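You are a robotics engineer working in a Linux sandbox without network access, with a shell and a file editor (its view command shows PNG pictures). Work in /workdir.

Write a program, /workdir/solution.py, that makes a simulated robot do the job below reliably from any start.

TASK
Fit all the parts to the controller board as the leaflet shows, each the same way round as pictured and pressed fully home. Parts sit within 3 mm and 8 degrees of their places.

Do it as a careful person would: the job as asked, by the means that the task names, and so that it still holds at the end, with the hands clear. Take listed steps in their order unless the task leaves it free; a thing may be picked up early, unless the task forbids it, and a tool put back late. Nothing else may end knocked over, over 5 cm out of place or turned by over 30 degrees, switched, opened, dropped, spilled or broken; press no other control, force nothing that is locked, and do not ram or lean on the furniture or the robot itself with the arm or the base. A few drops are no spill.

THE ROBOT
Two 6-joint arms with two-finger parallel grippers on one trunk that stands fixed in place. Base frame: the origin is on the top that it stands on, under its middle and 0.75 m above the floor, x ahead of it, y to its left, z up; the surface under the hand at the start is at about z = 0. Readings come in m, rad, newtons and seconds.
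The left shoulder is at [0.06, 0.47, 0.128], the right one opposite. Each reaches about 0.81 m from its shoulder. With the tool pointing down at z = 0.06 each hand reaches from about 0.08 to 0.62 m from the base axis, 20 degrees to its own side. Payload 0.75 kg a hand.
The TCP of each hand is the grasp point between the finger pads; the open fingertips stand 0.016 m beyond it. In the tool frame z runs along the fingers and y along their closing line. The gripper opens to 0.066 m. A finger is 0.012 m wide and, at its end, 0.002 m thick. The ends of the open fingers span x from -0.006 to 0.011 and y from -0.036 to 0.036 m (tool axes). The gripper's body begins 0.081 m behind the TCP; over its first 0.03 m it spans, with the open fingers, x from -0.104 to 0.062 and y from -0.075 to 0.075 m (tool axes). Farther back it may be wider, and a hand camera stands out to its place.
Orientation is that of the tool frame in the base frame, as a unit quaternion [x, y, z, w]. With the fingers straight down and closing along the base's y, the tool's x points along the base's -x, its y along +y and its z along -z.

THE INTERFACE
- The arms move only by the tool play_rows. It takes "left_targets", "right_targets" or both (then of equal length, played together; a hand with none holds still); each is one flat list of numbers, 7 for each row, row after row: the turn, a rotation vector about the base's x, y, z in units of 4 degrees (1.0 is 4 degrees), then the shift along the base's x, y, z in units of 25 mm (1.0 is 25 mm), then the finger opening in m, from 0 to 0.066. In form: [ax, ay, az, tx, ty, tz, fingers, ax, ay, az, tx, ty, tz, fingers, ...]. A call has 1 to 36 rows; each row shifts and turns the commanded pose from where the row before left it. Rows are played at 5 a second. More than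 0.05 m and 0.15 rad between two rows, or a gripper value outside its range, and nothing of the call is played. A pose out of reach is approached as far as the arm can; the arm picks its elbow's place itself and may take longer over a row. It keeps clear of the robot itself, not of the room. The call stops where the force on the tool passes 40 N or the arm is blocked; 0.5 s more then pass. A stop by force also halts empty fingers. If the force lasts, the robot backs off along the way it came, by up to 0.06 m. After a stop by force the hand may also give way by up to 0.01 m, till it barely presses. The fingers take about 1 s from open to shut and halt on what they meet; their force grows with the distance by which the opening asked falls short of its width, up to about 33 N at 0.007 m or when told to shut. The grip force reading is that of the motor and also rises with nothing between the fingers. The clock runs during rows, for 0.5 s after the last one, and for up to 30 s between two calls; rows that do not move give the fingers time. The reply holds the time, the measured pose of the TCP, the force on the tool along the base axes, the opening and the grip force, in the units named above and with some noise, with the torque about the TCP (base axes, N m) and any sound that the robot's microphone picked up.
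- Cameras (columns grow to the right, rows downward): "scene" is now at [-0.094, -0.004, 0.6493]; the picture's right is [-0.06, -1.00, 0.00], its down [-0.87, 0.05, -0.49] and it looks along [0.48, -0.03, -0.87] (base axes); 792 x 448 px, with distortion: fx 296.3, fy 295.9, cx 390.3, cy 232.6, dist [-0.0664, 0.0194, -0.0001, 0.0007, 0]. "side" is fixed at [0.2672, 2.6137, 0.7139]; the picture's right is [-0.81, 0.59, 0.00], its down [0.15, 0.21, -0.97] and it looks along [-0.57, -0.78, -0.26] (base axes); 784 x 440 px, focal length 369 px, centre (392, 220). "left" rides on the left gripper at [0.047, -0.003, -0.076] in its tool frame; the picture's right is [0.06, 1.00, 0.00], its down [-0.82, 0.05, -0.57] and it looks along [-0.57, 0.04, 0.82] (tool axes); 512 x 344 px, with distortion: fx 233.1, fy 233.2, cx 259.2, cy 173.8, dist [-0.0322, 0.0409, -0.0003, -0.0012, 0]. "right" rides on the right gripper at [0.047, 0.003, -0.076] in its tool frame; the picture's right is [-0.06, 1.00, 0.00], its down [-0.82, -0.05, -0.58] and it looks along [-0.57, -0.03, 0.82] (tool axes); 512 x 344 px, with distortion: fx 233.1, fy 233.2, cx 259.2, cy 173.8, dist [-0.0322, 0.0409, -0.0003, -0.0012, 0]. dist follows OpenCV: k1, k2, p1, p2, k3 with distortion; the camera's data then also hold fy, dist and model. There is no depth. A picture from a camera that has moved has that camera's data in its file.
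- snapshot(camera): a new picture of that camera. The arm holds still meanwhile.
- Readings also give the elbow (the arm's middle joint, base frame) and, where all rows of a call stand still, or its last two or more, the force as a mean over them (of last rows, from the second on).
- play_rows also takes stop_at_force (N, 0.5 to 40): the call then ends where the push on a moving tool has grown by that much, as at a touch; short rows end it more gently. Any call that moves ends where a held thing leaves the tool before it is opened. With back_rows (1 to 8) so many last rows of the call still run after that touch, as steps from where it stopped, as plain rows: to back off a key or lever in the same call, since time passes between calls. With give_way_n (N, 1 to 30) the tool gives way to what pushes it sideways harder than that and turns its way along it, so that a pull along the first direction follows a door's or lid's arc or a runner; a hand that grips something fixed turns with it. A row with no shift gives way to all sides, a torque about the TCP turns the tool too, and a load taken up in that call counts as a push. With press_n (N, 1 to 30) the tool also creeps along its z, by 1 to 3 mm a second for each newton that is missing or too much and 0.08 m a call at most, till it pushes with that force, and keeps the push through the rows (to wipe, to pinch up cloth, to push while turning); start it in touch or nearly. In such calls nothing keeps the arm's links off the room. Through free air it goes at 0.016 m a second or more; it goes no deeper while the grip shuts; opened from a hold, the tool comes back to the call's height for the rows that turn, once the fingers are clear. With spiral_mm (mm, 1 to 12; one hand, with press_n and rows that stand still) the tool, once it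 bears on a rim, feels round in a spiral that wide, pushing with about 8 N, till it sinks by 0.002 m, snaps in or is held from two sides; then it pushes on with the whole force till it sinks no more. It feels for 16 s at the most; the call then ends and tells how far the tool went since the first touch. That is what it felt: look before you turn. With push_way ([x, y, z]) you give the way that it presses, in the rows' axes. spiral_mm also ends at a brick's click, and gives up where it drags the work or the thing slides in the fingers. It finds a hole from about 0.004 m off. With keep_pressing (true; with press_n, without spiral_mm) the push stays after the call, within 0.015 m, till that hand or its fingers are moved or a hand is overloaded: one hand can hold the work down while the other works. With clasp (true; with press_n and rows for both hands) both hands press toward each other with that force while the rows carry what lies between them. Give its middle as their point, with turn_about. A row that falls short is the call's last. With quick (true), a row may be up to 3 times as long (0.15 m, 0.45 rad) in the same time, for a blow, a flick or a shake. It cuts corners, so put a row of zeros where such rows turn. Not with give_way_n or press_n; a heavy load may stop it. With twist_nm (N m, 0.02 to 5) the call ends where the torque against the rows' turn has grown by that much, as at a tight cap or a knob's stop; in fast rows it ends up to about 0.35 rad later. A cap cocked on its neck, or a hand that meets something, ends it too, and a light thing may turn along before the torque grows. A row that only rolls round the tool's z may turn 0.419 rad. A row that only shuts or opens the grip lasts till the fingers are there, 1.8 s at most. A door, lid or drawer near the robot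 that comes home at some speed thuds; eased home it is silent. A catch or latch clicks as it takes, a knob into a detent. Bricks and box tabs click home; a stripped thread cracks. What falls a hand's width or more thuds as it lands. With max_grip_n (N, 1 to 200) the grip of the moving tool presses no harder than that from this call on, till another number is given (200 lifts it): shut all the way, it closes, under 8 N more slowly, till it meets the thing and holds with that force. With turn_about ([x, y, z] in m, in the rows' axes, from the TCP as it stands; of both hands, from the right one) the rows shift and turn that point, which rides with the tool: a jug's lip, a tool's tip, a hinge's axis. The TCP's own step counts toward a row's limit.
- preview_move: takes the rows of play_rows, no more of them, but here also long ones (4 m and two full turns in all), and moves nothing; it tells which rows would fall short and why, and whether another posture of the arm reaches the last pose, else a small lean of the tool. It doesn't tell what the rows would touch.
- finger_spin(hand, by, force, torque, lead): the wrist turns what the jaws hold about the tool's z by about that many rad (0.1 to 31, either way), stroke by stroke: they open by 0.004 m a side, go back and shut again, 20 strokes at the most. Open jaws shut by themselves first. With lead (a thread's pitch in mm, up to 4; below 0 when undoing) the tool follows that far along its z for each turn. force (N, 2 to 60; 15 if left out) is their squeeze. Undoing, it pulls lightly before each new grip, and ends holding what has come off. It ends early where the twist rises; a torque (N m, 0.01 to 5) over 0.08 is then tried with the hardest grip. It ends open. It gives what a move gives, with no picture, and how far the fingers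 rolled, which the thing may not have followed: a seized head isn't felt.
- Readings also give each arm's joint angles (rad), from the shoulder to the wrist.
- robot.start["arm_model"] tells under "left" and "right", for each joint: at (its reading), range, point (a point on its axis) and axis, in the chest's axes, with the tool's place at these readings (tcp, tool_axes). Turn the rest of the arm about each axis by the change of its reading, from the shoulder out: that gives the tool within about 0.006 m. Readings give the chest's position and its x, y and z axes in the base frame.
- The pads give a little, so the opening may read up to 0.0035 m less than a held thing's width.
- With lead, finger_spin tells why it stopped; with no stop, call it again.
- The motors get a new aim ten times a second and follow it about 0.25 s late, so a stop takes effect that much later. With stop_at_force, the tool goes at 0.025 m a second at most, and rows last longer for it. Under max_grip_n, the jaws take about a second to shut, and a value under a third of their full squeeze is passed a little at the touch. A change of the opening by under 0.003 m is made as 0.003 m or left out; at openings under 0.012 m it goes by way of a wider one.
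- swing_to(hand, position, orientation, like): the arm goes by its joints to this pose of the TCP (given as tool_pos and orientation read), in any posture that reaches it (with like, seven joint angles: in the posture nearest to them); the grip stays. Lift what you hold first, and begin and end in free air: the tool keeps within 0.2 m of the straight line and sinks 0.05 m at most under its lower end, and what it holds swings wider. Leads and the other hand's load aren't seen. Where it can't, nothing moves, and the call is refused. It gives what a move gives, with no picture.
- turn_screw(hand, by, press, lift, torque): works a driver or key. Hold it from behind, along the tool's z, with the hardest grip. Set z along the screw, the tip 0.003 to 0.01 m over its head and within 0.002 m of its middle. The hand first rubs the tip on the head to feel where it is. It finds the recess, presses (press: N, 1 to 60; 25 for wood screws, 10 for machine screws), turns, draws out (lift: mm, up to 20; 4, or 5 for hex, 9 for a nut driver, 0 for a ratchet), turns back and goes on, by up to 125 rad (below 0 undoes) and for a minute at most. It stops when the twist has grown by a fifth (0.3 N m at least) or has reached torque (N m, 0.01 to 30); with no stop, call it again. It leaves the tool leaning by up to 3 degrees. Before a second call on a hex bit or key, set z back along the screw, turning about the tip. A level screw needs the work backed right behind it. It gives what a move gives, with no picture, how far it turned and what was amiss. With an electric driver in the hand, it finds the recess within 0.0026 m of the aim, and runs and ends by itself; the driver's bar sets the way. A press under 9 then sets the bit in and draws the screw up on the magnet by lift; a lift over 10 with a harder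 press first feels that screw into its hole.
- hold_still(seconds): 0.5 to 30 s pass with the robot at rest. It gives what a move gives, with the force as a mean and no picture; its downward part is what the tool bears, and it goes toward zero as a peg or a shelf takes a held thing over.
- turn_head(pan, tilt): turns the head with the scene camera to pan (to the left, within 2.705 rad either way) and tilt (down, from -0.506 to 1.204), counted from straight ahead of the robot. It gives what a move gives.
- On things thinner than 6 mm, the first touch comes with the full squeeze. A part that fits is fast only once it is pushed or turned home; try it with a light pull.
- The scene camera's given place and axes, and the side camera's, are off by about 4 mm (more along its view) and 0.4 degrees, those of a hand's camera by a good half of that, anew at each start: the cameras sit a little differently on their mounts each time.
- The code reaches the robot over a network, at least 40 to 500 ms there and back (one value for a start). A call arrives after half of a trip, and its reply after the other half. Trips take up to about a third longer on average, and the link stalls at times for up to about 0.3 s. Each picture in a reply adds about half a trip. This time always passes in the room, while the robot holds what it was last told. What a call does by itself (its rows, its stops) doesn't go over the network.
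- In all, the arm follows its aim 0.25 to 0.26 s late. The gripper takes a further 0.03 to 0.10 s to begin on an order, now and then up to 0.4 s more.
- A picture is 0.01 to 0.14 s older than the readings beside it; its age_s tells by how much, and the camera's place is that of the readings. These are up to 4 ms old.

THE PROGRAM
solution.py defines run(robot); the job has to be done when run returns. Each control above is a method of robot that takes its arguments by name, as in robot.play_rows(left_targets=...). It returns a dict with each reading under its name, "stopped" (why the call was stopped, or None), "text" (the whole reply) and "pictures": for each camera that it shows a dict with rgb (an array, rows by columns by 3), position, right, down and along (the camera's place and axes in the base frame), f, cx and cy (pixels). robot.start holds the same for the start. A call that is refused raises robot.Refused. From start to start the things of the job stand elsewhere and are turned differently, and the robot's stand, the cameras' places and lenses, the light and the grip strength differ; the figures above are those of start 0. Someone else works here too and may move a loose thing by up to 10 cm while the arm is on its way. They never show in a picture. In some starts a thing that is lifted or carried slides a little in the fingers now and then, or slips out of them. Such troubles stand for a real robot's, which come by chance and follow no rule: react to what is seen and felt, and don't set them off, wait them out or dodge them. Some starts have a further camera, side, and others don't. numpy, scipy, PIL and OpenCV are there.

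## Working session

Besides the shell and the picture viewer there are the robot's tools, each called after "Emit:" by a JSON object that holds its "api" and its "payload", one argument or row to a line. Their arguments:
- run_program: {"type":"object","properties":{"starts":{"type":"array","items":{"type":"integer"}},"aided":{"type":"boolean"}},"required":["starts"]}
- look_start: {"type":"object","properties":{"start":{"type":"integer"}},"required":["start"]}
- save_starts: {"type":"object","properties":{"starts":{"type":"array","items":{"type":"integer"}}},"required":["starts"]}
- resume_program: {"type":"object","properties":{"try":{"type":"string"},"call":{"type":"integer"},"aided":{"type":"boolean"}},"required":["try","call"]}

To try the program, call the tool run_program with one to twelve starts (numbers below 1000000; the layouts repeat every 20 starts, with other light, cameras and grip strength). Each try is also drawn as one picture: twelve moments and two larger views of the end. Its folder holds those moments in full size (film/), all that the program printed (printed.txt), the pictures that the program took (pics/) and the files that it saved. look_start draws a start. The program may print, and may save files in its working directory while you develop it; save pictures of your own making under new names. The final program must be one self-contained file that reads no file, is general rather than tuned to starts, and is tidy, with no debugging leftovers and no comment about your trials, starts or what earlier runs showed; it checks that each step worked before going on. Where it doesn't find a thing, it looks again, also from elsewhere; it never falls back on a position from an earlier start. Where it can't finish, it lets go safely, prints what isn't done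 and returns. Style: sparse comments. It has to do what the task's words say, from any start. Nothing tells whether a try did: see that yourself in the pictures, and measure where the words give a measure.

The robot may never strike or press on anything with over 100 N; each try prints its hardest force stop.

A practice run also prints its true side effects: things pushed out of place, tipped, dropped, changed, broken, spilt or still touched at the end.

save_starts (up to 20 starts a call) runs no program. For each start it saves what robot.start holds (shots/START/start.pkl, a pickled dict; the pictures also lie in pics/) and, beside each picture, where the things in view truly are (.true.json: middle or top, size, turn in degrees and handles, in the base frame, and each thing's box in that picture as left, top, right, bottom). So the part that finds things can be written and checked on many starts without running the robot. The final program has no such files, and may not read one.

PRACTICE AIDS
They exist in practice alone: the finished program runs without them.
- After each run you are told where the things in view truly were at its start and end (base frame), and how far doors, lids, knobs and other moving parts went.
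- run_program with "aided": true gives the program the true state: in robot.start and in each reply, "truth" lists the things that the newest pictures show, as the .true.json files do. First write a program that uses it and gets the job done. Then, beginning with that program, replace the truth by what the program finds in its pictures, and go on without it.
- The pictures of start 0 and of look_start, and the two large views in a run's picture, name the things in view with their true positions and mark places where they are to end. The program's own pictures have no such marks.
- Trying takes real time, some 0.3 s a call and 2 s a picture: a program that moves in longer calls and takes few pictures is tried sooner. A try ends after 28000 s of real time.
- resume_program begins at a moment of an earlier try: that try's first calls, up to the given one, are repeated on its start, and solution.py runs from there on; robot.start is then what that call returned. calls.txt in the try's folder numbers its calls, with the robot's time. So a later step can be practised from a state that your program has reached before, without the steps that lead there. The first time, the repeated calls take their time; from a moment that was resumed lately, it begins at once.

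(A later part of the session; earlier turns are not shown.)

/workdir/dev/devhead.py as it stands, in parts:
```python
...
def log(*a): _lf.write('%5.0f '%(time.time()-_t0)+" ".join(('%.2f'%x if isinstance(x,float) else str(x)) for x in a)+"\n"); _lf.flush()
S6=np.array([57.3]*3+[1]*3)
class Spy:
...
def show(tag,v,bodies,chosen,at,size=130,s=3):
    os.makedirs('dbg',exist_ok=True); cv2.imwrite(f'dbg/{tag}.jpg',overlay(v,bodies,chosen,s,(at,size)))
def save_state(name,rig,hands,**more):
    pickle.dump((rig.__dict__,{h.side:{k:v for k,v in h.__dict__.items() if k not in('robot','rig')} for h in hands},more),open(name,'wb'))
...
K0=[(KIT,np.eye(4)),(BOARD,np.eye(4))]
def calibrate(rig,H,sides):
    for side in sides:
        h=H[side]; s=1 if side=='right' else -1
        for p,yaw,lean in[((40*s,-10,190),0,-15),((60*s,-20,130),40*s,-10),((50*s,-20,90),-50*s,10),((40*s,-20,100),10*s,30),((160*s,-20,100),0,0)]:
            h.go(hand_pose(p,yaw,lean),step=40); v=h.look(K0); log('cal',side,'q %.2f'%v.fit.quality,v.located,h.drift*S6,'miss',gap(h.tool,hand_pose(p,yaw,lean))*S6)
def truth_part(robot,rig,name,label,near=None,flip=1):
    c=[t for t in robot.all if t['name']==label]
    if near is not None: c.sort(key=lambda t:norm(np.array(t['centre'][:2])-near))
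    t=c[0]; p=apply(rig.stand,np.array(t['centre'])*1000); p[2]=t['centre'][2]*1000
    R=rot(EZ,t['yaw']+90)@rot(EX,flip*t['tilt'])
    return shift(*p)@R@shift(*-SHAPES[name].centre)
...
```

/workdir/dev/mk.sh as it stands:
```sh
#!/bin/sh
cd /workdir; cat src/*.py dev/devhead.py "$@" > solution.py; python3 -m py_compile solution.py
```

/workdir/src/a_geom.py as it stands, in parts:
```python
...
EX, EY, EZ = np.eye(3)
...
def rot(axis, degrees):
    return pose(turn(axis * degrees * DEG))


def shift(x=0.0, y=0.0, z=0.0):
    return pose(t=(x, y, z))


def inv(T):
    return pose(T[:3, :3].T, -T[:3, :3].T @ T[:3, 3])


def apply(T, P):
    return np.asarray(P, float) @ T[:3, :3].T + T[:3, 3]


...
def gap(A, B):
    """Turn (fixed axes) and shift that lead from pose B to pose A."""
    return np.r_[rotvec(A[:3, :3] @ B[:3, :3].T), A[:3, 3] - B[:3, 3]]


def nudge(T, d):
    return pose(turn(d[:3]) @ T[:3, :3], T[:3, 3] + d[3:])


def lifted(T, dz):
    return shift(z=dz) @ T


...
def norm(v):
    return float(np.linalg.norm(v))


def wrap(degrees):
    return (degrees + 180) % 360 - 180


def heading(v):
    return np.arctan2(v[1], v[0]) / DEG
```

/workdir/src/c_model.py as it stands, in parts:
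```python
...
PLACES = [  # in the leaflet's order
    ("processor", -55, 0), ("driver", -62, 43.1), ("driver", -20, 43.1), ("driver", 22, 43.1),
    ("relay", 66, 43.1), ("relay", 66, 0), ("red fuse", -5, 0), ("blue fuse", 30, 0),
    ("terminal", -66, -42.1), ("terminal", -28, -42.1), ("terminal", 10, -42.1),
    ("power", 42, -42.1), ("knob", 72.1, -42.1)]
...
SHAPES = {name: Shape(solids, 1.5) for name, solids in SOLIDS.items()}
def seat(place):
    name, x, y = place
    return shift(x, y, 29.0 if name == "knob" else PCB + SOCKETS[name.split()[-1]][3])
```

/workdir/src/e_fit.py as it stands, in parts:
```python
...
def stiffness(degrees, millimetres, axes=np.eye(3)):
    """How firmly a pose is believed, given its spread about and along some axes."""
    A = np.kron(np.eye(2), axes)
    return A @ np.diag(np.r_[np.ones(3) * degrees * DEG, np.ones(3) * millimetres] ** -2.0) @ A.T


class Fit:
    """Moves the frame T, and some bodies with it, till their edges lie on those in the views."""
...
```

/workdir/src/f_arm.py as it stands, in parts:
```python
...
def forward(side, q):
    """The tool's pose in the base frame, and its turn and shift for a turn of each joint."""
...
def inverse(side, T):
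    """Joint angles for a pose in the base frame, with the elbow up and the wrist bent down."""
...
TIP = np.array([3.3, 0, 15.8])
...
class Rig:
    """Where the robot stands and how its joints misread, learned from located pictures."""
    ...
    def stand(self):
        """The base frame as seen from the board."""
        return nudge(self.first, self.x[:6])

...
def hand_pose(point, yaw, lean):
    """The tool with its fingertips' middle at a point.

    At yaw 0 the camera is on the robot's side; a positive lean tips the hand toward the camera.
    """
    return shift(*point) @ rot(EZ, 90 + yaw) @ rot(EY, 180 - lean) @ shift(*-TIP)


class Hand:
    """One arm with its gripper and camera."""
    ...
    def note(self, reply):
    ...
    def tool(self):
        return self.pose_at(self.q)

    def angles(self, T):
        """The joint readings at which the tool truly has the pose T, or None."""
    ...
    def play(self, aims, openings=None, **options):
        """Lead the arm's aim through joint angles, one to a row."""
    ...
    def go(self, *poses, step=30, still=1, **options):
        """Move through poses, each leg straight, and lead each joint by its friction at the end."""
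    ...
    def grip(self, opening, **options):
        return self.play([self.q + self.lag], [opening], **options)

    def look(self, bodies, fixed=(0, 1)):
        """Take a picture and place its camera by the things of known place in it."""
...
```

```bash
cd /workdir && python3 - <<'E'
import re
s=open('dev/devhead.py').read()
s=s[:s.index('def truth_part')]+'''
START=int(os.getcwd().split('start')[-1]) if 'start' in os.getcwd() else 0
LABEL={'processor':'processor module','driver':'driver module','relay':'plug-in relay','red fuse':'blade fuse','blue fuse':'blade fuse','terminal':'terminal plug','power':'power plug','knob':'speed knob'}
def kit_xy(robot):
    for p in [robot.start['truth']]:
        for t in p:
            if t['name']=='controller kit board': return np.array(t['centre'][:2])*1000
def to_kit(robot,c):
    k=kit_xy(robot); return np.array([-(c[1]*1000-k[1]),c[0]*1000-k[0]+.9,c[2]*1000])
def truth_of(robot,name,near,now=False):
    c=[t for t in (robot.now if now else robot.all) if t['name']==LABEL.get(name,name)]
    if not c: return None
    d=[norm(to_kit(robot,t['centre'])[:2]-np.array(near[:2])) for t in c]; m=min(d)
    return c[[i for i,x in enumerate(d) if x<m+(0 if now else 12)][0]]
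def tell(robot,name,near):
    t=truth_of(robot,name,near,True)
    return None if t is None else (to_kit(robot,t['centre']),t['yaw']+90,t['tilt'])
def truth_part(robot,name,near,flip=1):
    t=truth_of(robot,name,near); R=rot(EZ,t['yaw']+90)@rot(EX,flip*t['tilt'])
    return shift(*to_kit(robot,t['centre']))@R@shift(*-SHAPES[name].centre)
def refit(views,name,T,deg=8,mm=5,reaches=(12,9,6,4,3,2,2)):
    sh=SHAPES[name]; C=T@shift(*sh.centre); f=Fit(views,K0+[(sh,T)],[2],C,stiffness(deg,mm),reaches); return f.T@shift(*-sh.centre),f
def servo(h,T,n=3,tol=.6,**k):
    for i in range(n):
        h.go(T,**k); e=gap(h.tool@shift(*TIP),T@shift(*TIP)); log('   servo',e*S6)
        if norm(e[3:])<tol: break
def inhand(h,name,G,tag=None,deg=(1.5,4,1.5),mm=(1.5,.5,1.5),reaches=(6,4,3,2,2),fixed=(0,1)):
    sh=SHAPES[name]; v=h.look(K0+[(sh,h.tool@G)],fixed); T=h.tool@G; C=h.tool@shift(*TIP)
    f=Fit([v],K0+[(sh,T)],[2],C,stiffness(np.array(deg),np.array(mm),C[:3,:3]),reaches); T=f.T@inv(C)@T; G2=inv(h.tool)@T
    if tag: show(tag,v,K0+[(sh,T)],[0,1,2],T[:3,3])
    return G2,T,f,v
def text(r): return [l for l in r['text'].split('\\n') if not l.startswith(('left_','right_','chest','head','time','truth'))]
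'''
open('dev/devhead.py','w').write(s)
E
cat > dev/exp_b.py <<'E'
def run(robot):
    robot=Spy(robot); rig=Rig(); H={s:Hand(robot,rig,s) for s in('left','right')}
    H['left'].go(rig.stand@shift(200,340,170)@rot(EY,180),step=45)
    calibrate(rig,H,['right']); h=H['right']; name='processor'; sh=SHAPES[name]
    T=truth_part(robot,name,(133,-16)); V=[]
    yaw=wrap(heading(T[:3,0])+90); yaw=wrap(yaw+180) if abs(yaw)>90 else yaw
    for dz,dy in((70,30),(35,0)):
        h.go(hand_pose(T[:3,3]+[0,0,dz],yaw+dy,0)); V.append(h.look(K0+[(sh,T)])); T,f=refit(V,name,T); log('part',f.quality,T[:3,3],T[2,:3])
    show('part',V[-1],K0+[(sh,T)],[0,1,2],T[:3,3])
    yaw=wrap(heading(T[:3,0])+90); yaw=wrap(yaw+180) if abs(yaw)>90 else yaw
    g=apply(T,[0,0,1.2]); h.grip(32); servo(h,hand_pose(g+[0,0,14],yaw,0)); v=h.look(K0+[(sh,T)]); T,f=refit([v],name,T,1,.5,(3,2,2)); g=apply(T,[0,0,1.2])
    servo(h,hand_pose(g,yaw,0),step=8); G=inv(h.tool)@T
    h.grip(0); log('width',h.width,h.squeeze); G1,T1,f,v=inhand(h,name,G,'held0'); log('held',f.quality,gap(G1,G)*S6)
    h.go(lifted(h.tool,50)); G2,T2,f,v=inhand(h,name,G1,'held1'); log('held',f.quality,gap(G2,G1)*S6,h.width); G=G2
    S=seat(PLACES[0]); h.go(lifted(S,25)@inv(G))
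    off={5:(0,0),25:(0,1.5),45:(2,0),65:(2,-2.5)}[START]; P=shift(*off)@S
    for i,z in enumerate((12,9,9)):
        h.go(lifted(P,z)@inv(G),step=8); G2,T,f,v=inhand(h,name,G,f'hover{i}',(.5,1,.5),(.5,.3,.5),(3,2,2),(1,)); log('hover',robot.n,f.quality,v.fit.quality,'dG',gap(G2,G)*S6,'part',gap(T,S)*S6,tell(robot,name,S[:3,3])); G=G2
    save_state('state.pkl',rig,H.values(),G=G); log('saved',robot.n,'F',h.force)
    for k,o in enumerate([dict(press_n=5),dict(press_n=15,spiral_mm=4),dict(press_n=25)]):
        r=h.play([h.q+h.lag]*5,**o); log(o,text(r),'t',r['time'],'F',h.force,'by arm',gap(h.tool@G,S)*S6)
        G2,T,f,v=inhand(h,name,G,f'try{k}',(.5,2,.5),(.8,.3,.8),(4,3,2,2),(1,)); log('  dG',gap(G2,G)*S6,'part',gap(T,S)*S6,tell(robot,name,S[:3,3]),tell(robot,'controller board',(0,0))); G=G2
    h.grip(30); h.go(lifted(h.tool,40)); v=h.look(K0+[(sh,S)]); show('end',v,K0+[(sh,S)],[1,2],S[:3,3]); log(tell(robot,name,S[:3,3]))
E
dev/mk.sh dev/exp_b.py
```

```text
(no output)
```

Emit:
{"api": "run_program", "payload": {
  "starts": [5,25,45,65],
  "aided": true
}}

```text
start 5: the program crashed; ended at 48 s after 29 calls; force stops 0; side effects: cb processor0 is still touched; picture: runs/011_start5/film.png
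truly, at the start (base frame, m): processor module middle [0.309, -0.203, 0.014], turned -10.0 degrees; driver module middle [0.419, -0.112, 0.014], turned -68.0 degrees; driver module middle [0.334, 0.059, 0.014], turned -135.0 degrees; driver module middle [0.351, 0.24, 0.012], turned 42.0 degrees; plug-in relay middle [0.303, -0.322, 0.014], turned 30.0 degrees; plug-in relay middle [0.32, -0.262, 0.014], turned 45.0 degrees; blade fuse middle [0.379, 0.249, 0.002], turned -168.0 degrees; blade fuse middle [0.298, 0.259, 0.002], turned 103.0 degrees; terminal plug middle [0.396, -0.375, 0.007], turned 142.0 degrees; terminal plug middle [0.348, -0.332, 0.013], turned 167.0 degrees; terminal plug middle [0.418, -0.235, 0.013], turned -101.0 degrees; power plug middle [0.342, -0.397, 0.006], turned 161.0 degrees; controller board middle [0.325, -0.07, 0.023], turned -90.0 degrees; controller kit board middle [0.325, -0.07, 0.008], turned -90.0 degrees; controller leaflet middle [0.617, -0.066, 0.133], turned -89.0 degrees; test lead middle [0.372, 0.438, 0.009]
truly, at the end (base frame, m): processor module middle [0.322, -0.014, 0.039], turned -90.0 degrees; driver module middle [0.419, -0.112, 0.014], turned -68.0 degrees; driver module middle [0.334, 0.059, 0.014], turned -135.0 degrees; driver module middle [0.351, 0.24, 0.012], turned 42.0 degrees; plug-in relay middle [0.303, -0.322, 0.014], turned 30.0 degrees; plug-in relay middle [0.32, -0.262, 0.014], turned 45.0 degrees; blade fuse middle [0.379, 0.249, 0.002], turned -168.0 degrees; blade fuse middle [0.298, 0.259, 0.002], turned 103.0 degrees; terminal plug middle [0.348, -0.332, 0.013], turned 167.0 degrees; controller board middle [0.325, -0.07, 0.023], turned -90.0 degrees; controller kit board middle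 [0.325, -0.07, 0.008], turned -90.0 degrees; test lead middle [0.204, 0.437, 0.009]; test lead middle [0.288, 0.437, 0.009]; test lead middle [0.372, 0.438, 0.009]; turntable kit board middle [0.365, -0.07, -0.207], turned -90.0 degrees; controller leaflet middle [0.617, -0.066, 0.133], turned -89.0 degrees
Traceback (most recent call last):
  File "solution.py", line 873, in run
    h.go(lifted(P,z)@inv(G),step=8); G2,T,f,v=inhand(h,name,G,f'hover{i}',(.5,1,.5),(.5,.3,.5),(3,2,2),(1,)); log('hover',robot.n,f.quality,v.fit.quality,'dG',gap(G2,G)*S6,'part',gap(T,S)*S6,tell(robot,name,S[:3,3])); G=G2
                                                                                                                                                                                               ~~~~^^^^^^^^^^^^^^^^^^^^
  File "solution.py", line 839, in tell
    t=truth_of(robot,name,near,True)
  File "solution.py", line 837, in truth_of
    return c[[i for i,x in enumerate(d) if x<m+(0 if now else 12)][0]]
             ~~~~~~~~~~~~~~~~~~~~~~~~~~~~~~~~~~~~~~~~~~~~~~~~~~~~~^^^
IndexError: list index out of range

start 25: the program crashed; ended at 50 s after 30 calls; force stops 0; side effects: cb processor0 is still touched; picture: runs/011_start25/film.png
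truly, at the start (base frame, m): processor module middle [0.309, -0.203, 0.014], turned -10.0 degrees; driver module middle [0.419, -0.112, 0.014], turned -68.0 degrees; driver module middle [0.334, 0.059, 0.014], turned -135.0 degrees; driver module middle [0.351, 0.24, 0.012], turned 42.0 degrees; plug-in relay middle [0.303, -0.322, 0.014], turned 30.0 degrees; plug-in relay middle [0.32, -0.262, 0.014], turned 45.0 degrees; blade fuse middle [0.379, 0.249, 0.002], turned -168.0 degrees; blade fuse middle [0.298, 0.259, 0.002], turned 103.0 degrees; terminal plug middle [0.396, -0.375, 0.007], turned 142.0 degrees; terminal plug middle [0.348, -0.332, 0.013], turned 167.0 degrees; terminal plug middle [0.418, -0.235, 0.013], turned -101.0 degrees; power plug middle [0.342, -0.397, 0.006], turned 161.0 degrees; speed knob middle [0.224, -0.201, 0.014], turned -40.0 degrees; controller board middle [0.325, -0.07, 0.023], turned -90.0 degrees; controller kit board middle [0.325, -0.07, 0.008], turned -90.0 degrees; controller leaflet middle [0.617, -0.066, 0.133], turned -89.0 degrees
truly, at the end (base frame, m): processor module middle [0.325, -0.011, 0.045], turned -90.0 degrees; driver module middle [0.419, -0.112, 0.014], turned -68.0 degrees; driver module middle [0.334, 0.059, 0.014], turned -135.0 degrees; driver module middle [0.351, 0.24, 0.012], turned 42.0 degrees; plug-in relay middle [0.303, -0.322, 0.014], turned 30.0 degrees; plug-in relay middle [0.32, -0.262, 0.014], turned 45.0 degrees; blade fuse middle [0.379, 0.249, 0.002], turned -168.0 degrees; blade fuse middle [0.298, 0.259, 0.002], turned 103.0 degrees; terminal plug middle [0.396, -0.375, 0.007], turned 142.0 degrees; terminal plug middle [0.348, -0.332, 0.013], turned 167.0 degrees;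 terminal plug middle [0.418, -0.235, 0.013], turned -101.0 degrees; power plug middle [0.342, -0.397, 0.006], turned 161.0 degrees; speed knob middle [0.224, -0.201, 0.014], turned -40.0 degrees; controller board middle [0.325, -0.07, 0.023], turned -90.0 degrees; controller kit board middle [0.325, -0.07, 0.008], turned -90.0 degrees; test lead middle [0.204, 0.437, 0.009]
Traceback (most recent call last):
  File "solution.py", line 873, in run
    h.go(lifted(P,z)@inv(G),step=8); G2,T,f,v=inhand(h,name,G,f'hover{i}',(.5,1,.5),(.5,.3,.5),(3,2,2),(1,)); log('hover',robot.n,f.quality,v.fit.quality,'dG',gap(G2,G)*S6,'part',gap(T,S)*S6,tell(robot,name,S[:3,3])); G=G2
                                                                                                                                                                                               ~~~~^^^^^^^^^^^^^^^^^^^^
  File "solution.py", line 839, in tell
    t=truth_of(robot,name,near,True)
  File "solution.py", line 837, in truth_of
    return c[[i for i,x in enumerate(d) if x<m+(0 if now else 12)][0]]
             ~~~~~~~~~~~~~~~~~~~~~~~~~~~~~~~~~~~~~~~~~~~~~~~~~~~~~^^^
IndexError: list index out of range

start 45: the program crashed; ended at 47 s after 30 calls; force stops 0; side effects: cb processor0 is still touched; picture: runs/011_start45/film.png
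truly, at the start (base frame, m): processor module middle [0.309, -0.203, 0.014], turned -10.0 degrees; driver module middle [0.419, -0.112, 0.014], turned -68.0 degrees; driver module middle [0.334, 0.059, 0.014], turned -135.0 degrees; driver module middle [0.351, 0.24, 0.012], turned 42.0 degrees; plug-in relay middle [0.303, -0.322, 0.014], turned 30.0 degrees; plug-in relay middle [0.319, -0.262, 0.014], turned 45.0 degrees; blade fuse middle [0.379, 0.249, 0.002], turned -168.0 degrees; blade fuse middle [0.298, 0.259, 0.002], turned 103.0 degrees; terminal plug middle [0.347, -0.332, 0.013], turned 167.0 degrees; terminal plug middle [0.418, -0.236, 0.013], turned -101.0 degrees; power plug middle [0.341, -0.397, 0.006], turned 161.0 degrees; speed knob middle [0.224, -0.201, 0.014], turned -40.0 degrees; controller board middle [0.325, -0.07, 0.023], turned -90.0 degrees; controller kit board middle [0.325, -0.07, 0.008], turned -90.0 degrees; controller leaflet middle [0.617, -0.067, 0.133], turned -89.0 degrees; test lead middle [0.288, 0.437, 0.009]
truly, at the end (base frame, m): processor module middle [0.322, -0.017, 0.039], turned -90.0 degrees; driver module middle [0.419, -0.112, 0.014], turned -68.0 degrees; driver module middle [0.334, 0.059, 0.014], turned -135.0 degrees; driver module middle [0.351, 0.24, 0.012], turned 42.0 degrees; plug-in relay middle [0.303, -0.322, 0.014], turned 30.0 degrees; plug-in relay middle [0.319, -0.262, 0.014], turned 45.0 degrees; blade fuse middle [0.379, 0.249, 0.002], turned -168.0 degrees; blade fuse middle [0.298, 0.259, 0.002], turned 103.0 degrees; terminal plug middle [0.347, -0.332, 0.013], turned 167.0 degrees; controller board middle [0.325, -0.07, 0.023], turned -90.0 degrees; controller kit board middle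 [0.325, -0.07, 0.008], turned -90.0 degrees; test lead middle [0.204, 0.437, 0.009]; test lead middle [0.288, 0.437, 0.009]; test lead middle [0.372, 0.437, 0.009]; turntable kit board middle [0.365, -0.07, -0.207], turned -90.0 degrees; controller leaflet middle [0.617, -0.067, 0.133], turned -89.0 degrees
Traceback (most recent call last):
  File "solution.py", line 873, in run
    h.go(lifted(P,z)@inv(G),step=8); G2,T,f,v=inhand(h,name,G,f'hover{i}',(.5,1,.5),(.5,.3,.5),(3,2,2),(1,)); log('hover',robot.n,f.quality,v.fit.quality,'dG',gap(G2,G)*S6,'part',gap(T,S)*S6,tell(robot,name,S[:3,3])); G=G2
                                                                                                                                                                                               ~~~~^^^^^^^^^^^^^^^^^^^^
  File "solution.py", line 839, in tell
    t=truth_of(robot,name,near,True)
  File "solution.py", line 837, in truth_of
    return c[[i for i,x in enumerate(d) if x<m+(0 if now else 12)][0]]
             ~~~~~~~~~~~~~~~~~~~~~~~~~~~~~~~~~~~~~~~~~~~~~~~~~~~~~^^^
IndexError: list index out of range

start 65: the program crashed; ended at 45 s after 26 calls; force stops 0; side effects: cb processor0 is still touched; picture: runs/011_start65/film.png
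truly, at the start (base frame, m): processor module middle [0.309, -0.203, 0.014], turned -10.0 degrees; driver module middle [0.419, -0.112, 0.014], turned -68.0 degrees; driver module middle [0.334, 0.059, 0.014], turned -135.0 degrees; driver module middle [0.351, 0.24, 0.012], turned 42.0 degrees; plug-in relay middle [0.303, -0.322, 0.014], turned 30.0 degrees; plug-in relay middle [0.32, -0.262, 0.014], turned 45.0 degrees; blade fuse middle [0.379, 0.249, 0.002], turned -168.0 degrees; blade fuse middle [0.298, 0.259, 0.002], turned 103.0 degrees; terminal plug middle [0.396, -0.375, 0.007], turned 142.0 degrees; terminal plug middle [0.348, -0.332, 0.013], turned 167.0 degrees; terminal plug middle [0.418, -0.235, 0.013], turned -101.0 degrees; power plug middle [0.342, -0.397, 0.006], turned 161.0 degrees; controller board middle [0.325, -0.07, 0.023], turned -90.0 degrees; controller kit board middle [0.325, -0.07, 0.008], turned -90.0 degrees; controller leaflet middle [0.617, -0.066, 0.133], turned -89.0 degrees; orange t-shirt middle [0.365, -0.614, 0.039], its own corners (two of the hem, then the upper outer ends) [[0.37, -0.533, 0.006], [0.388, -0.609, 0.005], [0.267, -0.63, 0.005], [0.438, -0.553, 0.007]], the middle of its top edge [0.313, -0.706, 0.006], 17% lying open
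truly, at the end (base frame, m): processor module middle [0.322, -0.016, 0.039], turned -90.0 degrees; driver module middle [0.334, 0.059, 0.014], turned -135.0 degrees; driver module middle [0.351, 0.24, 0.012], turned 42.0 degrees; plug-in relay middle [0.303, -0.322, 0.014], turned 30.0 degrees; plug-in relay middle [0.32, -0.262, 0.014], turned 45.0 degrees; blade fuse middle [0.379, 0.249, 0.002], turned -168.0 degrees; blade fuse middle [0.298, 0.259, 0.002], turned 103.0 degrees; terminal plug middle [0.348, -0.332, 0.013], turned 167.0 degrees; terminal plug middle [0.418, -0.235, 0.013], turned -101.0 degrees; controller board middle [0.325, -0.07, 0.023], turned -90.0 degrees; controller kit board middle [0.325, -0.07, 0.008], turned -90.0 degrees; test lead middle [0.204, 0.437, 0.009]; test lead middle [0.288, 0.437, 0.009]; test lead middle [0.372, 0.438, 0.009]; turntable kit board middle [0.365, -0.07, -0.207], turned -90.0 degrees; controller leaflet middle [0.617, -0.066, 0.133], turned -89.0 degrees
Traceback (most recent call last):
  File "solution.py", line 873, in run
    h.go(lifted(P,z)@inv(G),step=8); G2,T,f,v=inhand(h,name,G,f'hover{i}',(.5,1,.5),(.5,.3,.5),(3,2,2),(1,)); log('hover',robot.n,f.quality,v.fit.quality,'dG',gap(G2,G)*S6,'part',gap(T,S)*S6,tell(robot,name,S[:3,3])); G=G2
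                                                                                                                                                                                               ~~~~^^^^^^^^^^^^^^^^^^^^
  File "solution.py", line 839, in tell
    t=truth_of(robot,name,near,True)
  File "solution.py", line 837, in truth_of
    return c[[i for i,x in enumerate(d) if x<m+(0 if now else 12)][0]]
             ~~~~~~~~~~~~~~~~~~~~~~~~~~~~~~~~~~~~~~~~~~~~~~~~~~~~~^^^
IndexError: list index out of range
```

```bash
cd /workdir && for d in runs/011_*; do echo $d; grep -v -e servo -e ' cal ' $d/log.txt | cut -c1-420; done
```

```text
runs/011_start25
   32 part 0.76 [133.59 -15.45  12.4 ] [ 0.01 -0.02  1.  ]
   36 part 0.70 [133.69 -15.6   12.59] [ 0.   -0.02  1.  ]
   48 width 17.30 33.40
   49 held 0.46 [-0.   -1.39  0.22 -0.63 -0.1   0.98]
   53 held 0.60 [ 0.1  -0.23 -0.04 -0.47 -0.05  0.66] 17.30
runs/011_start45
   31 part 0.73 [133.6  -16.04  14.54] [-0.01 -0.01  1.  ]
   33 part 0.62 [133.7  -16.02  13.66] [-0.01 -0.03  1.  ]
   47 width 17.30 32.60
   48 held 0.43 [ 0.04 -1.84  0.34  0.07 -0.61  0.3 ]
   50 held 0.56 [ 0.46 -0.23 -0.02 -0.35 -0.06  0.45] 17.30
runs/011_start5
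   32 part 0.73 [133.3  -15.09  10.8 ] [ 0.01 -0.    1.  ]
   35 part 0.59 [133.62 -15.31  11.94] [ 0.01 -0.01  1.  ]
   47 width 17.30 33.20
   48 held 0.44 [-0.41 -0.93  0.07  0.08 -0.66 -0.02]
   52 held 0.54 [ 0.51 -0.46  0.07 -0.26 -0.08  0.15] 17.30
runs/011_start65
   32 part 0.72 [133.68 -16.28  15.04] [-0.01 -0.02  1.  ]
   35 part 0.63 [133.66 -16.2   13.51] [-0.03 -0.04  1.  ]
   45 width 17.30 32.60
   47 held 0.44 [-0.1  -2.04  0.18 -1.48 -0.41 -0.7 ]
   52 held 0.55 [ 0.17 -0.2  -0.09 -0.51 -0.06  0.66] 17.30
```

```bash
cd /workdir && sed -i 's/if x<m+(0 if now else 12)/if x<=m+(0 if now else 12)/' dev/devhead.py && cat >> dev/devhead.py <<'E'
def run(robot):
    import traceback
    try: main(Spy(robot))
    except Exception: log(traceback.format_exc()[-1500:])
E
cat > dev/exp_m.py <<'E'
def main(robot):
    rig=Rig(); h=Hand(robot,rig,'right'); cmd=forward('right',h.q)[0]; data=[]
    def rows(steps,tag,**k):
        nonlocal cmd
        R=[]
        for d in steps:
            d=np.array(d,float); d=np.r_[np.zeros(6-len(d)),d]; R+=list(np.r_[d[:3]/4,d[3:]/25,.03]); cmd=nudge(cmd,d/S6)
        r=robot.play_rows(right_targets=R,**k); h.note(r); T=forward('right',h.q)[0]
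        log(tag,'t%.1f'%r['time'],'off',gap(T,cmd)*S6,'dq',(h.q-inverse('right',cmd))*1000); data.append((tag,cmd,h.q,r['time']))
    Z=[0,0,0]
    rows([[-8,24,-22]]*5+[Z],'to')
    rows([Z],'rest'); rows([Z]*5,'rest')
    for i in range(5): rows([[0,0,10]]*2+[[0,0,-10]]*2+[Z],'updown')
    rows([Z]*5,'rest')
    for i in range(3): rows([[0,0,-10]]*2+[[0,0,10]]*2+[Z],'downup')
    rows([Z]*5,'rest')
    for i in range(3): rows([[0,0,10]]*2+[Z],'up'); rows([[0,0,-10]]*2+[Z],'down')
    for i in range(3): rows([[0,0,8,-20,-25,10]]*6+[Z],'far'); rows([[0,0,-8,20,25,-10]]*6+[Z],'back')
    for i in range(8): rows([[0,0,1]],'up1')
    for i in range(12): rows([[0,0,-1]],'dn1')
    pickle.dump(data,open('m.pkl','wb'))
E
dev/mk.sh dev/exp_m.py
```

```text
(no output)
```

Emit:
{"api": "run_program", "payload": {
  "starts": [5],
  "aided": true
}}

```text
start 5: the program ran to its end; ended at 59 s after 45 calls; force stops 0; side effects: none; picture: runs/012_start5/film.png
truly, at the start (base frame, m): processor module middle [0.309, -0.203, 0.014], turned -10.0 degrees; driver module middle [0.419, -0.112, 0.014], turned -68.0 degrees; driver module middle [0.334, 0.059, 0.014], turned -135.0 degrees; driver module middle [0.351, 0.24, 0.012], turned 42.0 degrees; plug-in relay middle [0.303, -0.322, 0.014], turned 30.0 degrees; plug-in relay middle [0.32, -0.262, 0.014], turned 45.0 degrees; blade fuse middle [0.379, 0.249, 0.002], turned -168.0 degrees; blade fuse middle [0.298, 0.259, 0.002], turned 103.0 degrees; terminal plug middle [0.396, -0.375, 0.007], turned 142.0 degrees; terminal plug middle [0.348, -0.332, 0.013], turned 167.0 degrees; terminal plug middle [0.418, -0.235, 0.013], turned -101.0 degrees; power plug middle [0.342, -0.397, 0.006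], turned 161.0 degrees; controller board middle [0.325, -0.07, 0.023], turned -90.0 degrees; controller kit board middle [0.325, -0.07, 0.008], turned -90.0 degrees; controller leaflet middle [0.617, -0.066, 0.133], turned -89.0 degrees; test lead middle [0.372, 0.438, 0.009]
truly, at the end (base frame, m): processor module middle [0.309, -0.203, 0.014], turned -10.0 degrees; driver module middle [0.419, -0.112, 0.014], turned -68.0 degrees; driver module middle [0.334, 0.059, 0.014], turned -135.0 degrees; driver module middle [0.351, 0.24, 0.012], turned 42.0 degrees; plug-in relay middle [0.303, -0.322, 0.014], turned 30.0 degrees; plug-in relay middle [0.32, -0.262, 0.014], turned 45.0 degrees; blade fuse middle [0.379, 0.249, 0.002], turned -168.0 degrees; blade fuse middle [0.298, 0.259, 0.002], turned 103.0 degrees; terminal plug middle [0.348, -0.332, 0.013], turned 167.0 degrees; speed knob middle [0.224, -0.201, 0.014], turned -40.0 degrees; controller board middle [0.325, -0.07, 0.023], turned -90.0 degrees; controller kit board middle [0.325, -0.07, 0.008], turned -90.0 degrees; controller leaflet middle [0.617, -0.066, 0.133], turned -89.0 degrees; turntable kit board middle [0.365, -0.07, -0.207], turned -90.0 degrees; test lead middle [0.372, 0.438, 0.009]; test lead middle [0.288, 0.437, 0.009]
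```

```bash
cd /workdir && cut -c6-200 runs/012_*/log.txt
```

```text
 to t1.9 off [-0.31 -0.08  0.18 -2.71 -3.68  0.57] dq [  3.27 -13.61  19.37  -3.63  -1.47   0.48]
 rest t2.8 off [-0.28 -0.09  0.18 -2.64 -3.54  0.66] dq [  3.27 -13.51  18.9   -3.63  -1.72   0.48]
 rest t4.4 off [-0.19 -0.13  0.17 -2.42 -3.26  0.76] dq [  3.04 -13.56  18.62  -3.47  -3.13   0.41]
 updown t6.1 off [ 0.17 -0.28  0.15 -1.53 -1.57  2.97] dq [  2.73 -12.27   9.17  -2.99  -1.73   0.31]
 updown t7.8 off [ 0.36 -0.39  0.15 -0.95 -0.51  4.56] dq [  2.73 -11.11   2.06  -3.24   0.41   0.31]
 updown t9.4 off [ 0.12 -0.27  0.04 -1.42 -1.54  1.48] dq [  2.66 -10.83  11.94  -3.27  -5.08   2.3 ]
 updown t11.1 off [ 0.01 -0.2   0.03 -1.64 -2.06  0.85] dq [  2.51 -11.11  14.48  -3.08  -5.16   2.25]
 updown t12.8 off [ 0.26 -0.33  0.02 -0.98 -0.99  2.76] dq [  2.29 -10.7    7.41  -3.17  -3.34   2.19]
 rest t14.4 off [ 0.21 -0.34  0.04 -1.05 -0.95  2.32] dq [ 2.66 -9.98  7.77 -3.63 -3.64  2.31]
 downup t16.1 off [-0.39 -0.04  0.04 -1.74 -2.25 -4.53] dq [  2.74  -4.27  21.93  -3.59 -11.86   2.33]
 downup t17.8 off [-0.74  0.13  0.06 -2.7  -4.   -8.36] dq [  2.98  -5.    36.02  -3.74 -18.53   2.41]
 downup t19.4 off [-0.54  0.03  0.06 -2.31 -3.05 -6.93] dq [  3.12  -4.66  30.62  -3.68 -17.23   2.45]
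 rest t21.1 off [-0.5   0.01  0.07 -2.32 -2.9  -6.66] dq [  3.26  -4.9   30.1   -3.62 -17.29   2.49]
 up t22.4 off [-0.92  0.24  0.07 -2.5  -2.97 -8.16] dq [  3.41  -0.71  28.56  -3.32 -11.66   2.38]
 down t23.7 off [-0.07 -0.2   0.07 -1.38 -0.83 -0.46] dq [ 3.39 -5.17  9.62 -3.57 -4.9   2.51]
 up t24.9 off [-0.44  0.    0.07 -1.5  -0.96 -4.62] dq [ 3.4   0.14 15.27 -3.33 -8.44  2.38]
 down t26.2 off [ 0.1  -0.25  0.06 -1.   -0.13  0.96] dq [ 3.16 -5.01  4.6  -3.18 -3.13  2.43]
 up t27.5 off [-0.59  0.06  0.06 -1.71 -1.66 -5.73] dq [ 3.26 -0.37 19.8  -3.64 -9.8   2.35]
 down t28.7 off [-0.2  -0.11  0.07 -1.7  -1.28 -1.44] dq [ 3.46 -4.81 12.37 -3.29 -5.3   2.53]
 far t30.8 off [ 0.01  0.42 -0.54  1.61  0.68  0.64] dq [-9.62  5.07 -6.92  6.94  3.99 -0.57]
 back t32.9 off [-0.01 -0.08  0.4  -1.1  -2.48 -0.73] dq [  0.33 -10.06  18.15  -1.39  -8.6   -6.56]
 far t34.9 off [ 0.06  0.48 -0.48  2.15  0.98  0.31] dq [-12.     6.21  -6.93   8.23   2.23  -4.15]
 back t37.0 off [ 0.19 -0.19  0.38 -0.31 -4.53  0.35] dq [ -3.1  -18.7   27.94  -1.57 -13.6   -9.68]
 far t39.1 off [ 0.16  0.46 -0.72  4.96  0.75 -1.34] dq [-21.84   7.71  -2.86   8.45  -5.03  -9.78]
 back t41.1 off [ 0.07 -0.11  0.28 -1.02 -2.47  1.44] dq [  0.11 -11.79  13.57  -1.23  -3.77  -4.63]
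 up1 t42.0 off [ 0.08 -0.14  0.29 -0.96 -2.31  0.58] dq [  0.34 -11.07  15.33  -1.63  -6.53  -4.55]
 up1 t42.9 off [ 0.   -0.07  0.17 -0.85 -1.88 -0.22] dq [ 0.32 -7.97 13.18 -1.14 -5.77 -2.58]
 up1 t43.8 off [-0.08 -0.05  0.14 -1.04 -2.16 -1.23] dq [ 0.54 -7.78 16.27 -1.4  -7.58 -1.8 ]
 up1 t44.7 off [-0.19  0.02  0.13 -1.13 -2.41 -2.12] dq [ 0.38 -6.89 17.89 -1.22 -7.92 -1.85]
 up1 t45.5 off [-0.24  0.03  0.13 -1.18 -2.61 -2.74] dq [ 0.39 -6.77 19.78 -1.46 -8.96 -1.85]
 up1 t46.4 off [-0.27  0.04  0.13 -1.27 -2.78 -3.16] dq [  0.39  -7.04  21.59  -1.46 -10.05  -1.85]
 up1 t47.3 off [-0.35  0.08  0.13 -1.44 -3.13 -4.04] dq [  0.39  -7.08  24.61  -1.46 -11.44  -1.86]
 up1 t48.1 off [-0.32  0.04  0.14 -1.34 -3.06 -4.85] dq [  0.48  -7.01  27.2   -1.92 -14.84  -1.82]
 dn1 t49.0 off [-0.36  0.06  0.14 -1.34 -2.97 -3.69] dq [  0.55  -6.51  22.57  -1.89 -10.01  -1.8 ]
 dn1 t49.9 off [-0.34  0.05  0.15 -1.35 -2.89 -2.6 ] dq [ 0.63 -6.83 19.42 -1.86 -6.89 -1.77]
 dn1 t50.7 off [-0.16 -0.03  0.13 -0.97 -2.38 -1.55] dq [ 0.33 -7.33 16.65 -1.74 -7.03 -1.86]
 dn1 t51.6 off [-0.06 -0.08  0.11 -0.83 -1.98 -0.63] dq [ 0.43 -7.53 13.86 -1.74 -6.03 -1.26]
 dn1 t52.5 off [ 0.03 -0.11  0.1  -0.66 -1.56  0.21] dq [ 0.42 -7.23 10.59 -1.49 -4.58 -1.26]
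 dn1 t53.3 off [ 0.01 -0.1   0.1  -0.66 -1.63  1.12] dq [ 0.35 -7.5   7.97 -1.52 -1.35 -1.28]
 dn1 t54.2 off [ 0.15 -0.17  0.14 -0.5  -1.17  1.78] dq [ 0.46 -8.04  6.58 -1.43 -2.25 -1.81]
 dn1 t55.0 off [ 0.18 -0.2   0.15 -0.55 -1.11  1.6 ] dq [ 0.76 -8.29  7.57 -1.8  -3.58 -1.71]
 dn1 t55.9 off [ 0.22 -0.21  0.14 -0.48 -1.14  1.8 ] dq [ 0.54 -8.98  7.98 -1.65 -4.15 -1.77]
 dn1 t56.8 off [ 0.26 -0.26  0.16 -0.43 -0.95  2.1 ] dq [ 0.84 -9.07  7.12 -2.13 -4.14 -1.67]
 dn1 t57.6 off [ 0.29 -0.28  0.15 -0.36 -0.89  2.67] dq [ 0.77 -9.51  5.88 -2.16 -3.16 -1.68]
 dn1 t58.5 off [ 0.24 -0.34  0.05 -0.25 -1.11  1.91] dq [ 0.93 -9.43  8.31 -3.52 -5.24  0.41]
```

```bash
cd /workdir && cat > dev/exp_m.py <<'E'
def main(robot):
    rig=Rig(); h=Hand(robot,rig,'right'); cmd=forward('right',h.q)[0]; data=[]
    def rows(steps,tag,**k):
        nonlocal cmd
        R=[]
        for d in steps:
            d=np.array(d,float); d=np.r_[np.zeros(6-len(d)),d]; R+=list(np.r_[d[:3]/4,d[3:]/25,.03]); cmd=nudge(cmd,d/S6)
        r=robot.play_rows(right_targets=R,**k); h.note(r); T=forward('right',h.q)[0]
        log(tag,'t%.1f'%r['time'],'off',(gap(T,cmd)*S6)[3:],'dq',np.round((h.q-inverse('right',cmd))*1000,1)); data.append((tag,cmd,h.q,r['time']))
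    def joints(dqs,tag):
        q=inverse('right',cmd); P=[cmd]+[forward('right',q+np.array(d)/1000)[0] for d in dqs]
        rows([gap(B,A)*S6 for A,B in zip(P,P[1:])],tag)
    Z=[0,0,0]
    rows([[-8,24,-26]]*5+[Z],'to')
    for i in range(6): rows([[0,0,10]]*2+[[0,0,-z] for z in(6,4,3,2,2,1,1,.5,.5)],'slow')
    A=np.array([8,25,25,10,10,8.])
    dither=[A*s for s in(1,1,-.8,-.8,.65,.65,-.5,-.5,.35,.35,-.2,-.2,0)]
    for i in range(5): joints(dither,'dither')
    for i in range(5): rows([[0,0,8,-20,-25,10]]*6+[[0,0,-8,20,25,-10]]*6+[Z],'farback'); joints(dither,'dither')
    for s in(1,-1,1,-1,1,-1): joints([s*A*t for t in(-1,-2,-2,-1.5,-1.1,-.8,-.55,-.35,-.2,-.1,0)],'from%d'%-s)
    pickle.dump(data,open('m.pkl','wb'))
E
dev/mk.sh dev/exp_m.py
```

```text
(no output)
```

Emit:
{"api": "run_program", "payload": {
  "starts": [5],
  "aided": true
}}

```text
start 5: the program ran to its end; ended at 86 s after 28 calls; force stops 0; side effects: none; picture: runs/013_start5/film.png
truly, at the start (base frame, m): processor module middle [0.309, -0.203, 0.014], turned -10.0 degrees; driver module middle [0.419, -0.112, 0.014], turned -68.0 degrees; driver module middle [0.334, 0.059, 0.014], turned -135.0 degrees; driver module middle [0.351, 0.24, 0.012], turned 42.0 degrees; plug-in relay middle [0.303, -0.322, 0.014], turned 30.0 degrees; plug-in relay middle [0.32, -0.262, 0.014], turned 45.0 degrees; blade fuse middle [0.379, 0.249, 0.002], turned -168.0 degrees; blade fuse middle [0.298, 0.259, 0.002], turned 103.0 degrees; terminal plug middle [0.396, -0.375, 0.007], turned 142.0 degrees; terminal plug middle [0.348, -0.332, 0.013], turned 167.0 degrees; terminal plug middle [0.418, -0.235, 0.013], turned -101.0 degrees; power plug middle [0.342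, -0.397, 0.006], turned 161.0 degrees; controller board middle [0.325, -0.07, 0.023], turned -90.0 degrees; controller kit board middle [0.325, -0.07, 0.008], turned -90.0 degrees; controller leaflet middle [0.617, -0.066, 0.133], turned -89.0 degrees; test lead middle [0.372, 0.438, 0.009]
truly, at the end (base frame, m): processor module middle [0.309, -0.203, 0.014], turned -10.0 degrees; driver module middle [0.419, -0.112, 0.014], turned -68.0 degrees; driver module middle [0.334, 0.059, 0.014], turned -135.0 degrees; driver module middle [0.351, 0.24, 0.012], turned 42.0 degrees; plug-in relay middle [0.303, -0.322, 0.014], turned 30.0 degrees; plug-in relay middle [0.32, -0.262, 0.014], turned 45.0 degrees; blade fuse middle [0.379, 0.249, 0.002], turned -168.0 degrees; blade fuse middle [0.298, 0.259, 0.002], turned 103.0 degrees; terminal plug middle [0.418, -0.235, 0.013], turned -101.0 degrees; speed knob middle [0.224, -0.201, 0.014], turned -40.0 degrees; controller board middle [0.325, -0.07, 0.023], turned -90.0 degrees; controller kit board middle [0.325, -0.07, 0.008], turned -90.0 degrees; controller leaflet middle [0.617, -0.066, 0.133], turned -89.0 degrees; turntable kit board middle [0.365, -0.07, -0.207], turned -90.0 degrees; test lead middle [0.372, 0.438, 0.009]; test lead middle [0.288, 0.437, 0.009]
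```

```bash
cd /workdir && cut -c6-200 runs/013_*/log.txt
```

```text
 to t1.9 off [-2.82 -3.72  0.28] dq [  3.4 -13.5  20.3  -3.6  -2.7   0.7]
 slow t4.8 off [-1.61 -1.36  2.44] dq [  3.2 -13.2  12.4  -3.4  -6.2   2.6]
 slow t7.6 off [-1.01 -0.82  2.58] dq [  2.7 -11.9  10.   -3.5  -6.9   2.4]
 slow t10.5 off [-1.36 -1.4   2.24] dq [  2.6 -11.8  11.   -3.1  -4.7   2.4]
 slow t13.4 off [-1.47 -1.74  1.82] dq [  2.6 -11.9  12.6  -3.3  -4.9   2.4]
 slow t16.2 off [-1.03 -0.85  2.44] dq [  2.5 -11.    9.1  -3.1  -5.5   2.4]
 slow t19.1 off [-1.82 -2.06  1.15] dq [  2.8 -11.2  13.7  -3.   -4.1   2.5]
 dither t22.4 off [ 0.52 -2.37 -5.14] dq [-1.2  3.1 12.6 -5.  -6.2  0.6]
 dither t25.6 off [-0.64 -1.75 -4.84] dq [ 1.7  3.1 11.6 -5.1 -5.1  2.3]
 dither t28.9 off [-1.99 -0.17 -6.82] dq [ 5.7  6.9 12.2 -4.7 -9.9  5.5]
 dither t32.2 off [-1.51 -1.74 -4.17] dq [  3.5  -2.2  17.7  -5.2 -10.9   4.2]
 dither t35.5 off [-0.12 -2.06 -2.03] dq [ 0.1 -5.3 15.2 -4.5 -9.5  0.3]
 farback t38.8 off [-2.69 -2.78 -0.21] dq [  4.  -13.8  22.4  -3.3  -9.7   4.2]
 dither t42.0 off [ 0.8  -1.5  -2.59] dq [-0.1 -0.7  9.9 -6.7 -7.3  0.4]
 farback t45.3 off [-1.83 -5.48 -0.5 ] dq [ -0.4 -21.9  36.1  -3.2 -16.9  -1.3]
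 dither t48.6 off [-1.46 -0.13 -7.07] dq [  4.9   4.7  16.5  -5.2 -16.7   4.6]
 farback t51.9 off [-2.55 -1.65  1.41] dq [  4.9 -12.5  14.9  -3.6  -5.8   5.1]
 dither t55.2 off [ 0.11 -1.75 -3.7 ] dq [-0.2  2.   9.4 -4.1 -4.   2.2]
 farback t58.5 off [-2.89 -1.29  2.83] dq [  5.1 -12.2   9.6  -1.8  -0.1   0.5]
 dither t61.8 off [ 1.34 -0.92 -0.94] dq [-1.3 -2.3  6.7 -5.  -7.3  4.5]
 farback t65.0 off [-0.43 -0.73  0.53] dq [ 0.9 -4.7  5.6 -1.9 -2.9 -1. ]
 dither t68.3 off [-0.51 -0.87 -3.63] dq [ 3.1  4.7  5.  -6.8 -1.   4.7]
 from-1 t71.2 off [ 2.3  -0.08  3.83] dq [-1.5 -9.1  1.4 -7.  -7.   2.5]
 from1 t74.0 off [ -2.38  -1.78 -13.44] dq [ 4.8 20.9 12.9 -4.5 -2.9  4. ]
 from-1 t76.9 off [ 2.01 -0.21  3.43] dq [ -1.  -10.2   4.4  -7.3  -9.4   2.7]
 from1 t79.8 off [ -0.76  -1.5  -13.24] dq [ 0.6 22.  10.3 -1.4 -4.5  2.3]
 from-1 t82.7 off [1.65 0.39 2.79] dq [ -1.2  -8.7   4.3  -3.8 -11.1   2.5]
 from1 t85.6 off [ -2.23  -0.34 -12.43] dq [ 5.6 20.8  9.4 -3.8 -5.3  7.4]
```

```bash
cd /workdir && python3 - <<'E'
s=open('dev/exp_b.py').read()
s=s.replace("def run(robot):\n    robot=Spy(robot); rig","def main(robot):\n    rig")
s=s.replace("h.go(lifted(S,25)@inv(G))\n","h.go(lifted(S,30)@inv(G)); log('miss',gap(h.tool@G,lifted(S,30))*S6,h.lag*1000)\n")
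s=s.replace("for i,z in enumerate((12,9,9)):\n        h.go(lifted(P,z)@inv(G),step=8);","for i,z in enumerate((20,14,10,8)):\n        q0=h.q; w=h.angles(lifted(P,z)@inv(G)); h.go(lifted(P,z)@inv(G),step=3); log('miss',gap(h.tool@G,lifted(P,z))*S6,'lag',h.lag*1000,'want',(w-q0)*1000,'got',(h.q-q0)*1000);")
open('dev/exp_b.py','w').write(s)
E
dev/mk.sh dev/exp_b.py
```

```text
(no output)
```

Emit:
{"api": "run_program", "payload": {
  "starts": [25,65],
  "aided": true
}}

```text
start 25: the program ran to its end; ended at 76 s after 43 calls; force stops 0; side effects: none; picture: runs/014_start25/film.png
truly, at the start (base frame, m): processor module middle [0.309, -0.203, 0.014], turned -10.0 degrees; driver module middle [0.419, -0.112, 0.014], turned -68.0 degrees; driver module middle [0.334, 0.059, 0.014], turned -135.0 degrees; driver module middle [0.351, 0.24, 0.012], turned 42.0 degrees; plug-in relay middle [0.303, -0.322, 0.014], turned 30.0 degrees; plug-in relay middle [0.32, -0.262, 0.014], turned 45.0 degrees; blade fuse middle [0.379, 0.249, 0.002], turned -168.0 degrees; blade fuse middle [0.298, 0.259, 0.002], turned 103.0 degrees; terminal plug middle [0.396, -0.375, 0.007], turned 142.0 degrees; terminal plug middle [0.348, -0.332, 0.013], turned 167.0 degrees; terminal plug middle [0.418, -0.235, 0.013], turned -101.0 degrees; power plug middle [0.342, -0.397, 0.006], turned 161.0 degrees; speed knob middle [0.224, -0.201, 0.014], turned -40.0 degrees; controller board middle [0.325, -0.07, 0.023], turned -90.0 degrees; controller kit board middle [0.325, -0.07, 0.008], turned -90.0 degrees; controller leaflet middle [0.617, -0.066, 0.133], turned -89.0 degrees
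truly, at the end (base frame, m): processor module middle [0.324, -0.014, 0.032], turned -90.0 degrees; driver module middle [0.419, -0.111, 0.014], turned -68.0 degrees; driver module middle [0.334, 0.059, 0.014], turned -135.0 degrees; driver module middle [0.351, 0.24, 0.012], turned 42.0 degrees; plug-in relay middle [0.303, -0.321, 0.014], turned 30.0 degrees; plug-in relay middle [0.32, -0.262, 0.014], turned 45.0 degrees; blade fuse middle [0.379, 0.249, 0.002], turned -168.0 degrees; blade fuse middle [0.298, 0.259, 0.002], turned 103.0 degrees; terminal plug middle [0.396, -0.375, 0.007], turned 142.0 degrees; terminal plug middle [0.348, -0.332, 0.013], turned 167.0 degrees; terminal plug middle [0.418, -0.235, 0.013], turned -101.0 degrees; power plug middle [0.342, -0.397, 0.006], turned 161.0 degrees; speed knob middle [0.224, -0.201, 0.014], turned -40.0 degrees; controller board middle [0.325, -0.069, 0.023], turned -90.0 degrees; controller kit board middle [0.325, -0.069, 0.008], turned -90.0 degrees; test lead middle [0.204, 0.437, 0.009]

start 65: the program ran to its end; ended at 77 s after 45 calls; force stops 0; side effects: none; picture: runs/014_start65/film.png
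truly, at the start (base frame, m): processor module middle [0.309, -0.203, 0.014], turned -10.0 degrees; driver module middle [0.419, -0.112, 0.014], turned -68.0 degrees; driver module middle [0.334, 0.059, 0.014], turned -135.0 degrees; driver module middle [0.351, 0.24, 0.012], turned 42.0 degrees; plug-in relay middle [0.303, -0.322, 0.014], turned 30.0 degrees; plug-in relay middle [0.32, -0.262, 0.014], turned 45.0 degrees; blade fuse middle [0.379, 0.249, 0.002], turned -168.0 degrees; blade fuse middle [0.298, 0.259, 0.002], turned 103.0 degrees; terminal plug middle [0.396, -0.375, 0.007], turned 142.0 degrees; terminal plug middle [0.348, -0.332, 0.013], turned 167.0 degrees; terminal plug middle [0.418, -0.235, 0.013], turned -101.0 degrees; power plug middle [0.342, -0.397, 0.006], turned 161.0 degrees; controller board middle [0.325, -0.07, 0.023], turned -90.0 degrees; controller kit board middle [0.325, -0.07, 0.008], turned -90.0 degrees; controller leaflet middle [0.617, -0.066, 0.133], turned -89.0 degrees; orange t-shirt middle [0.365, -0.614, 0.039], its own corners (two of the hem, then the upper outer ends) [[0.37, -0.533, 0.006], [0.388, -0.609, 0.005], [0.267, -0.63, 0.005], [0.438, -0.553, 0.007]], the middle of its top edge [0.313, -0.706, 0.006], 17% lying open
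truly, at the end (base frame, m): processor module middle [0.324, -0.015, 0.034], turned -90.0 degrees; driver module middle [0.419, -0.112, 0.014], turned -68.0 degrees; driver module middle [0.334, 0.059, 0.014], turned -135.0 degrees; driver module middle [0.351, 0.24, 0.012], turned 42.0 degrees; plug-in relay middle [0.303, -0.322, 0.014], turned 30.0 degrees; plug-in relay middle [0.32, -0.262, 0.014], turned 45.0 degrees; blade fuse middle [0.379, 0.249, 0.002], turned -168.0 degrees; blade fuse middle [0.298, 0.259, 0.002], turned 103.0 degrees; terminal plug middle [0.348, -0.332, 0.013], turned 167.0 degrees; terminal plug middle [0.418, -0.235, 0.013], turned -101.0 degrees; controller board middle [0.325, -0.07, 0.023], turned -90.0 degrees; controller kit board middle [0.325, -0.07, 0.008], turned -90.0 degrees; test lead middle [0.204, 0.437, 0.009]; test lead middle [0.288, 0.437, 0.009]; test lead middle [0.372, 0.438, 0.009]; turntable kit board middle [0.365, -0.07, -0.207], turned -90.0 degrees
```

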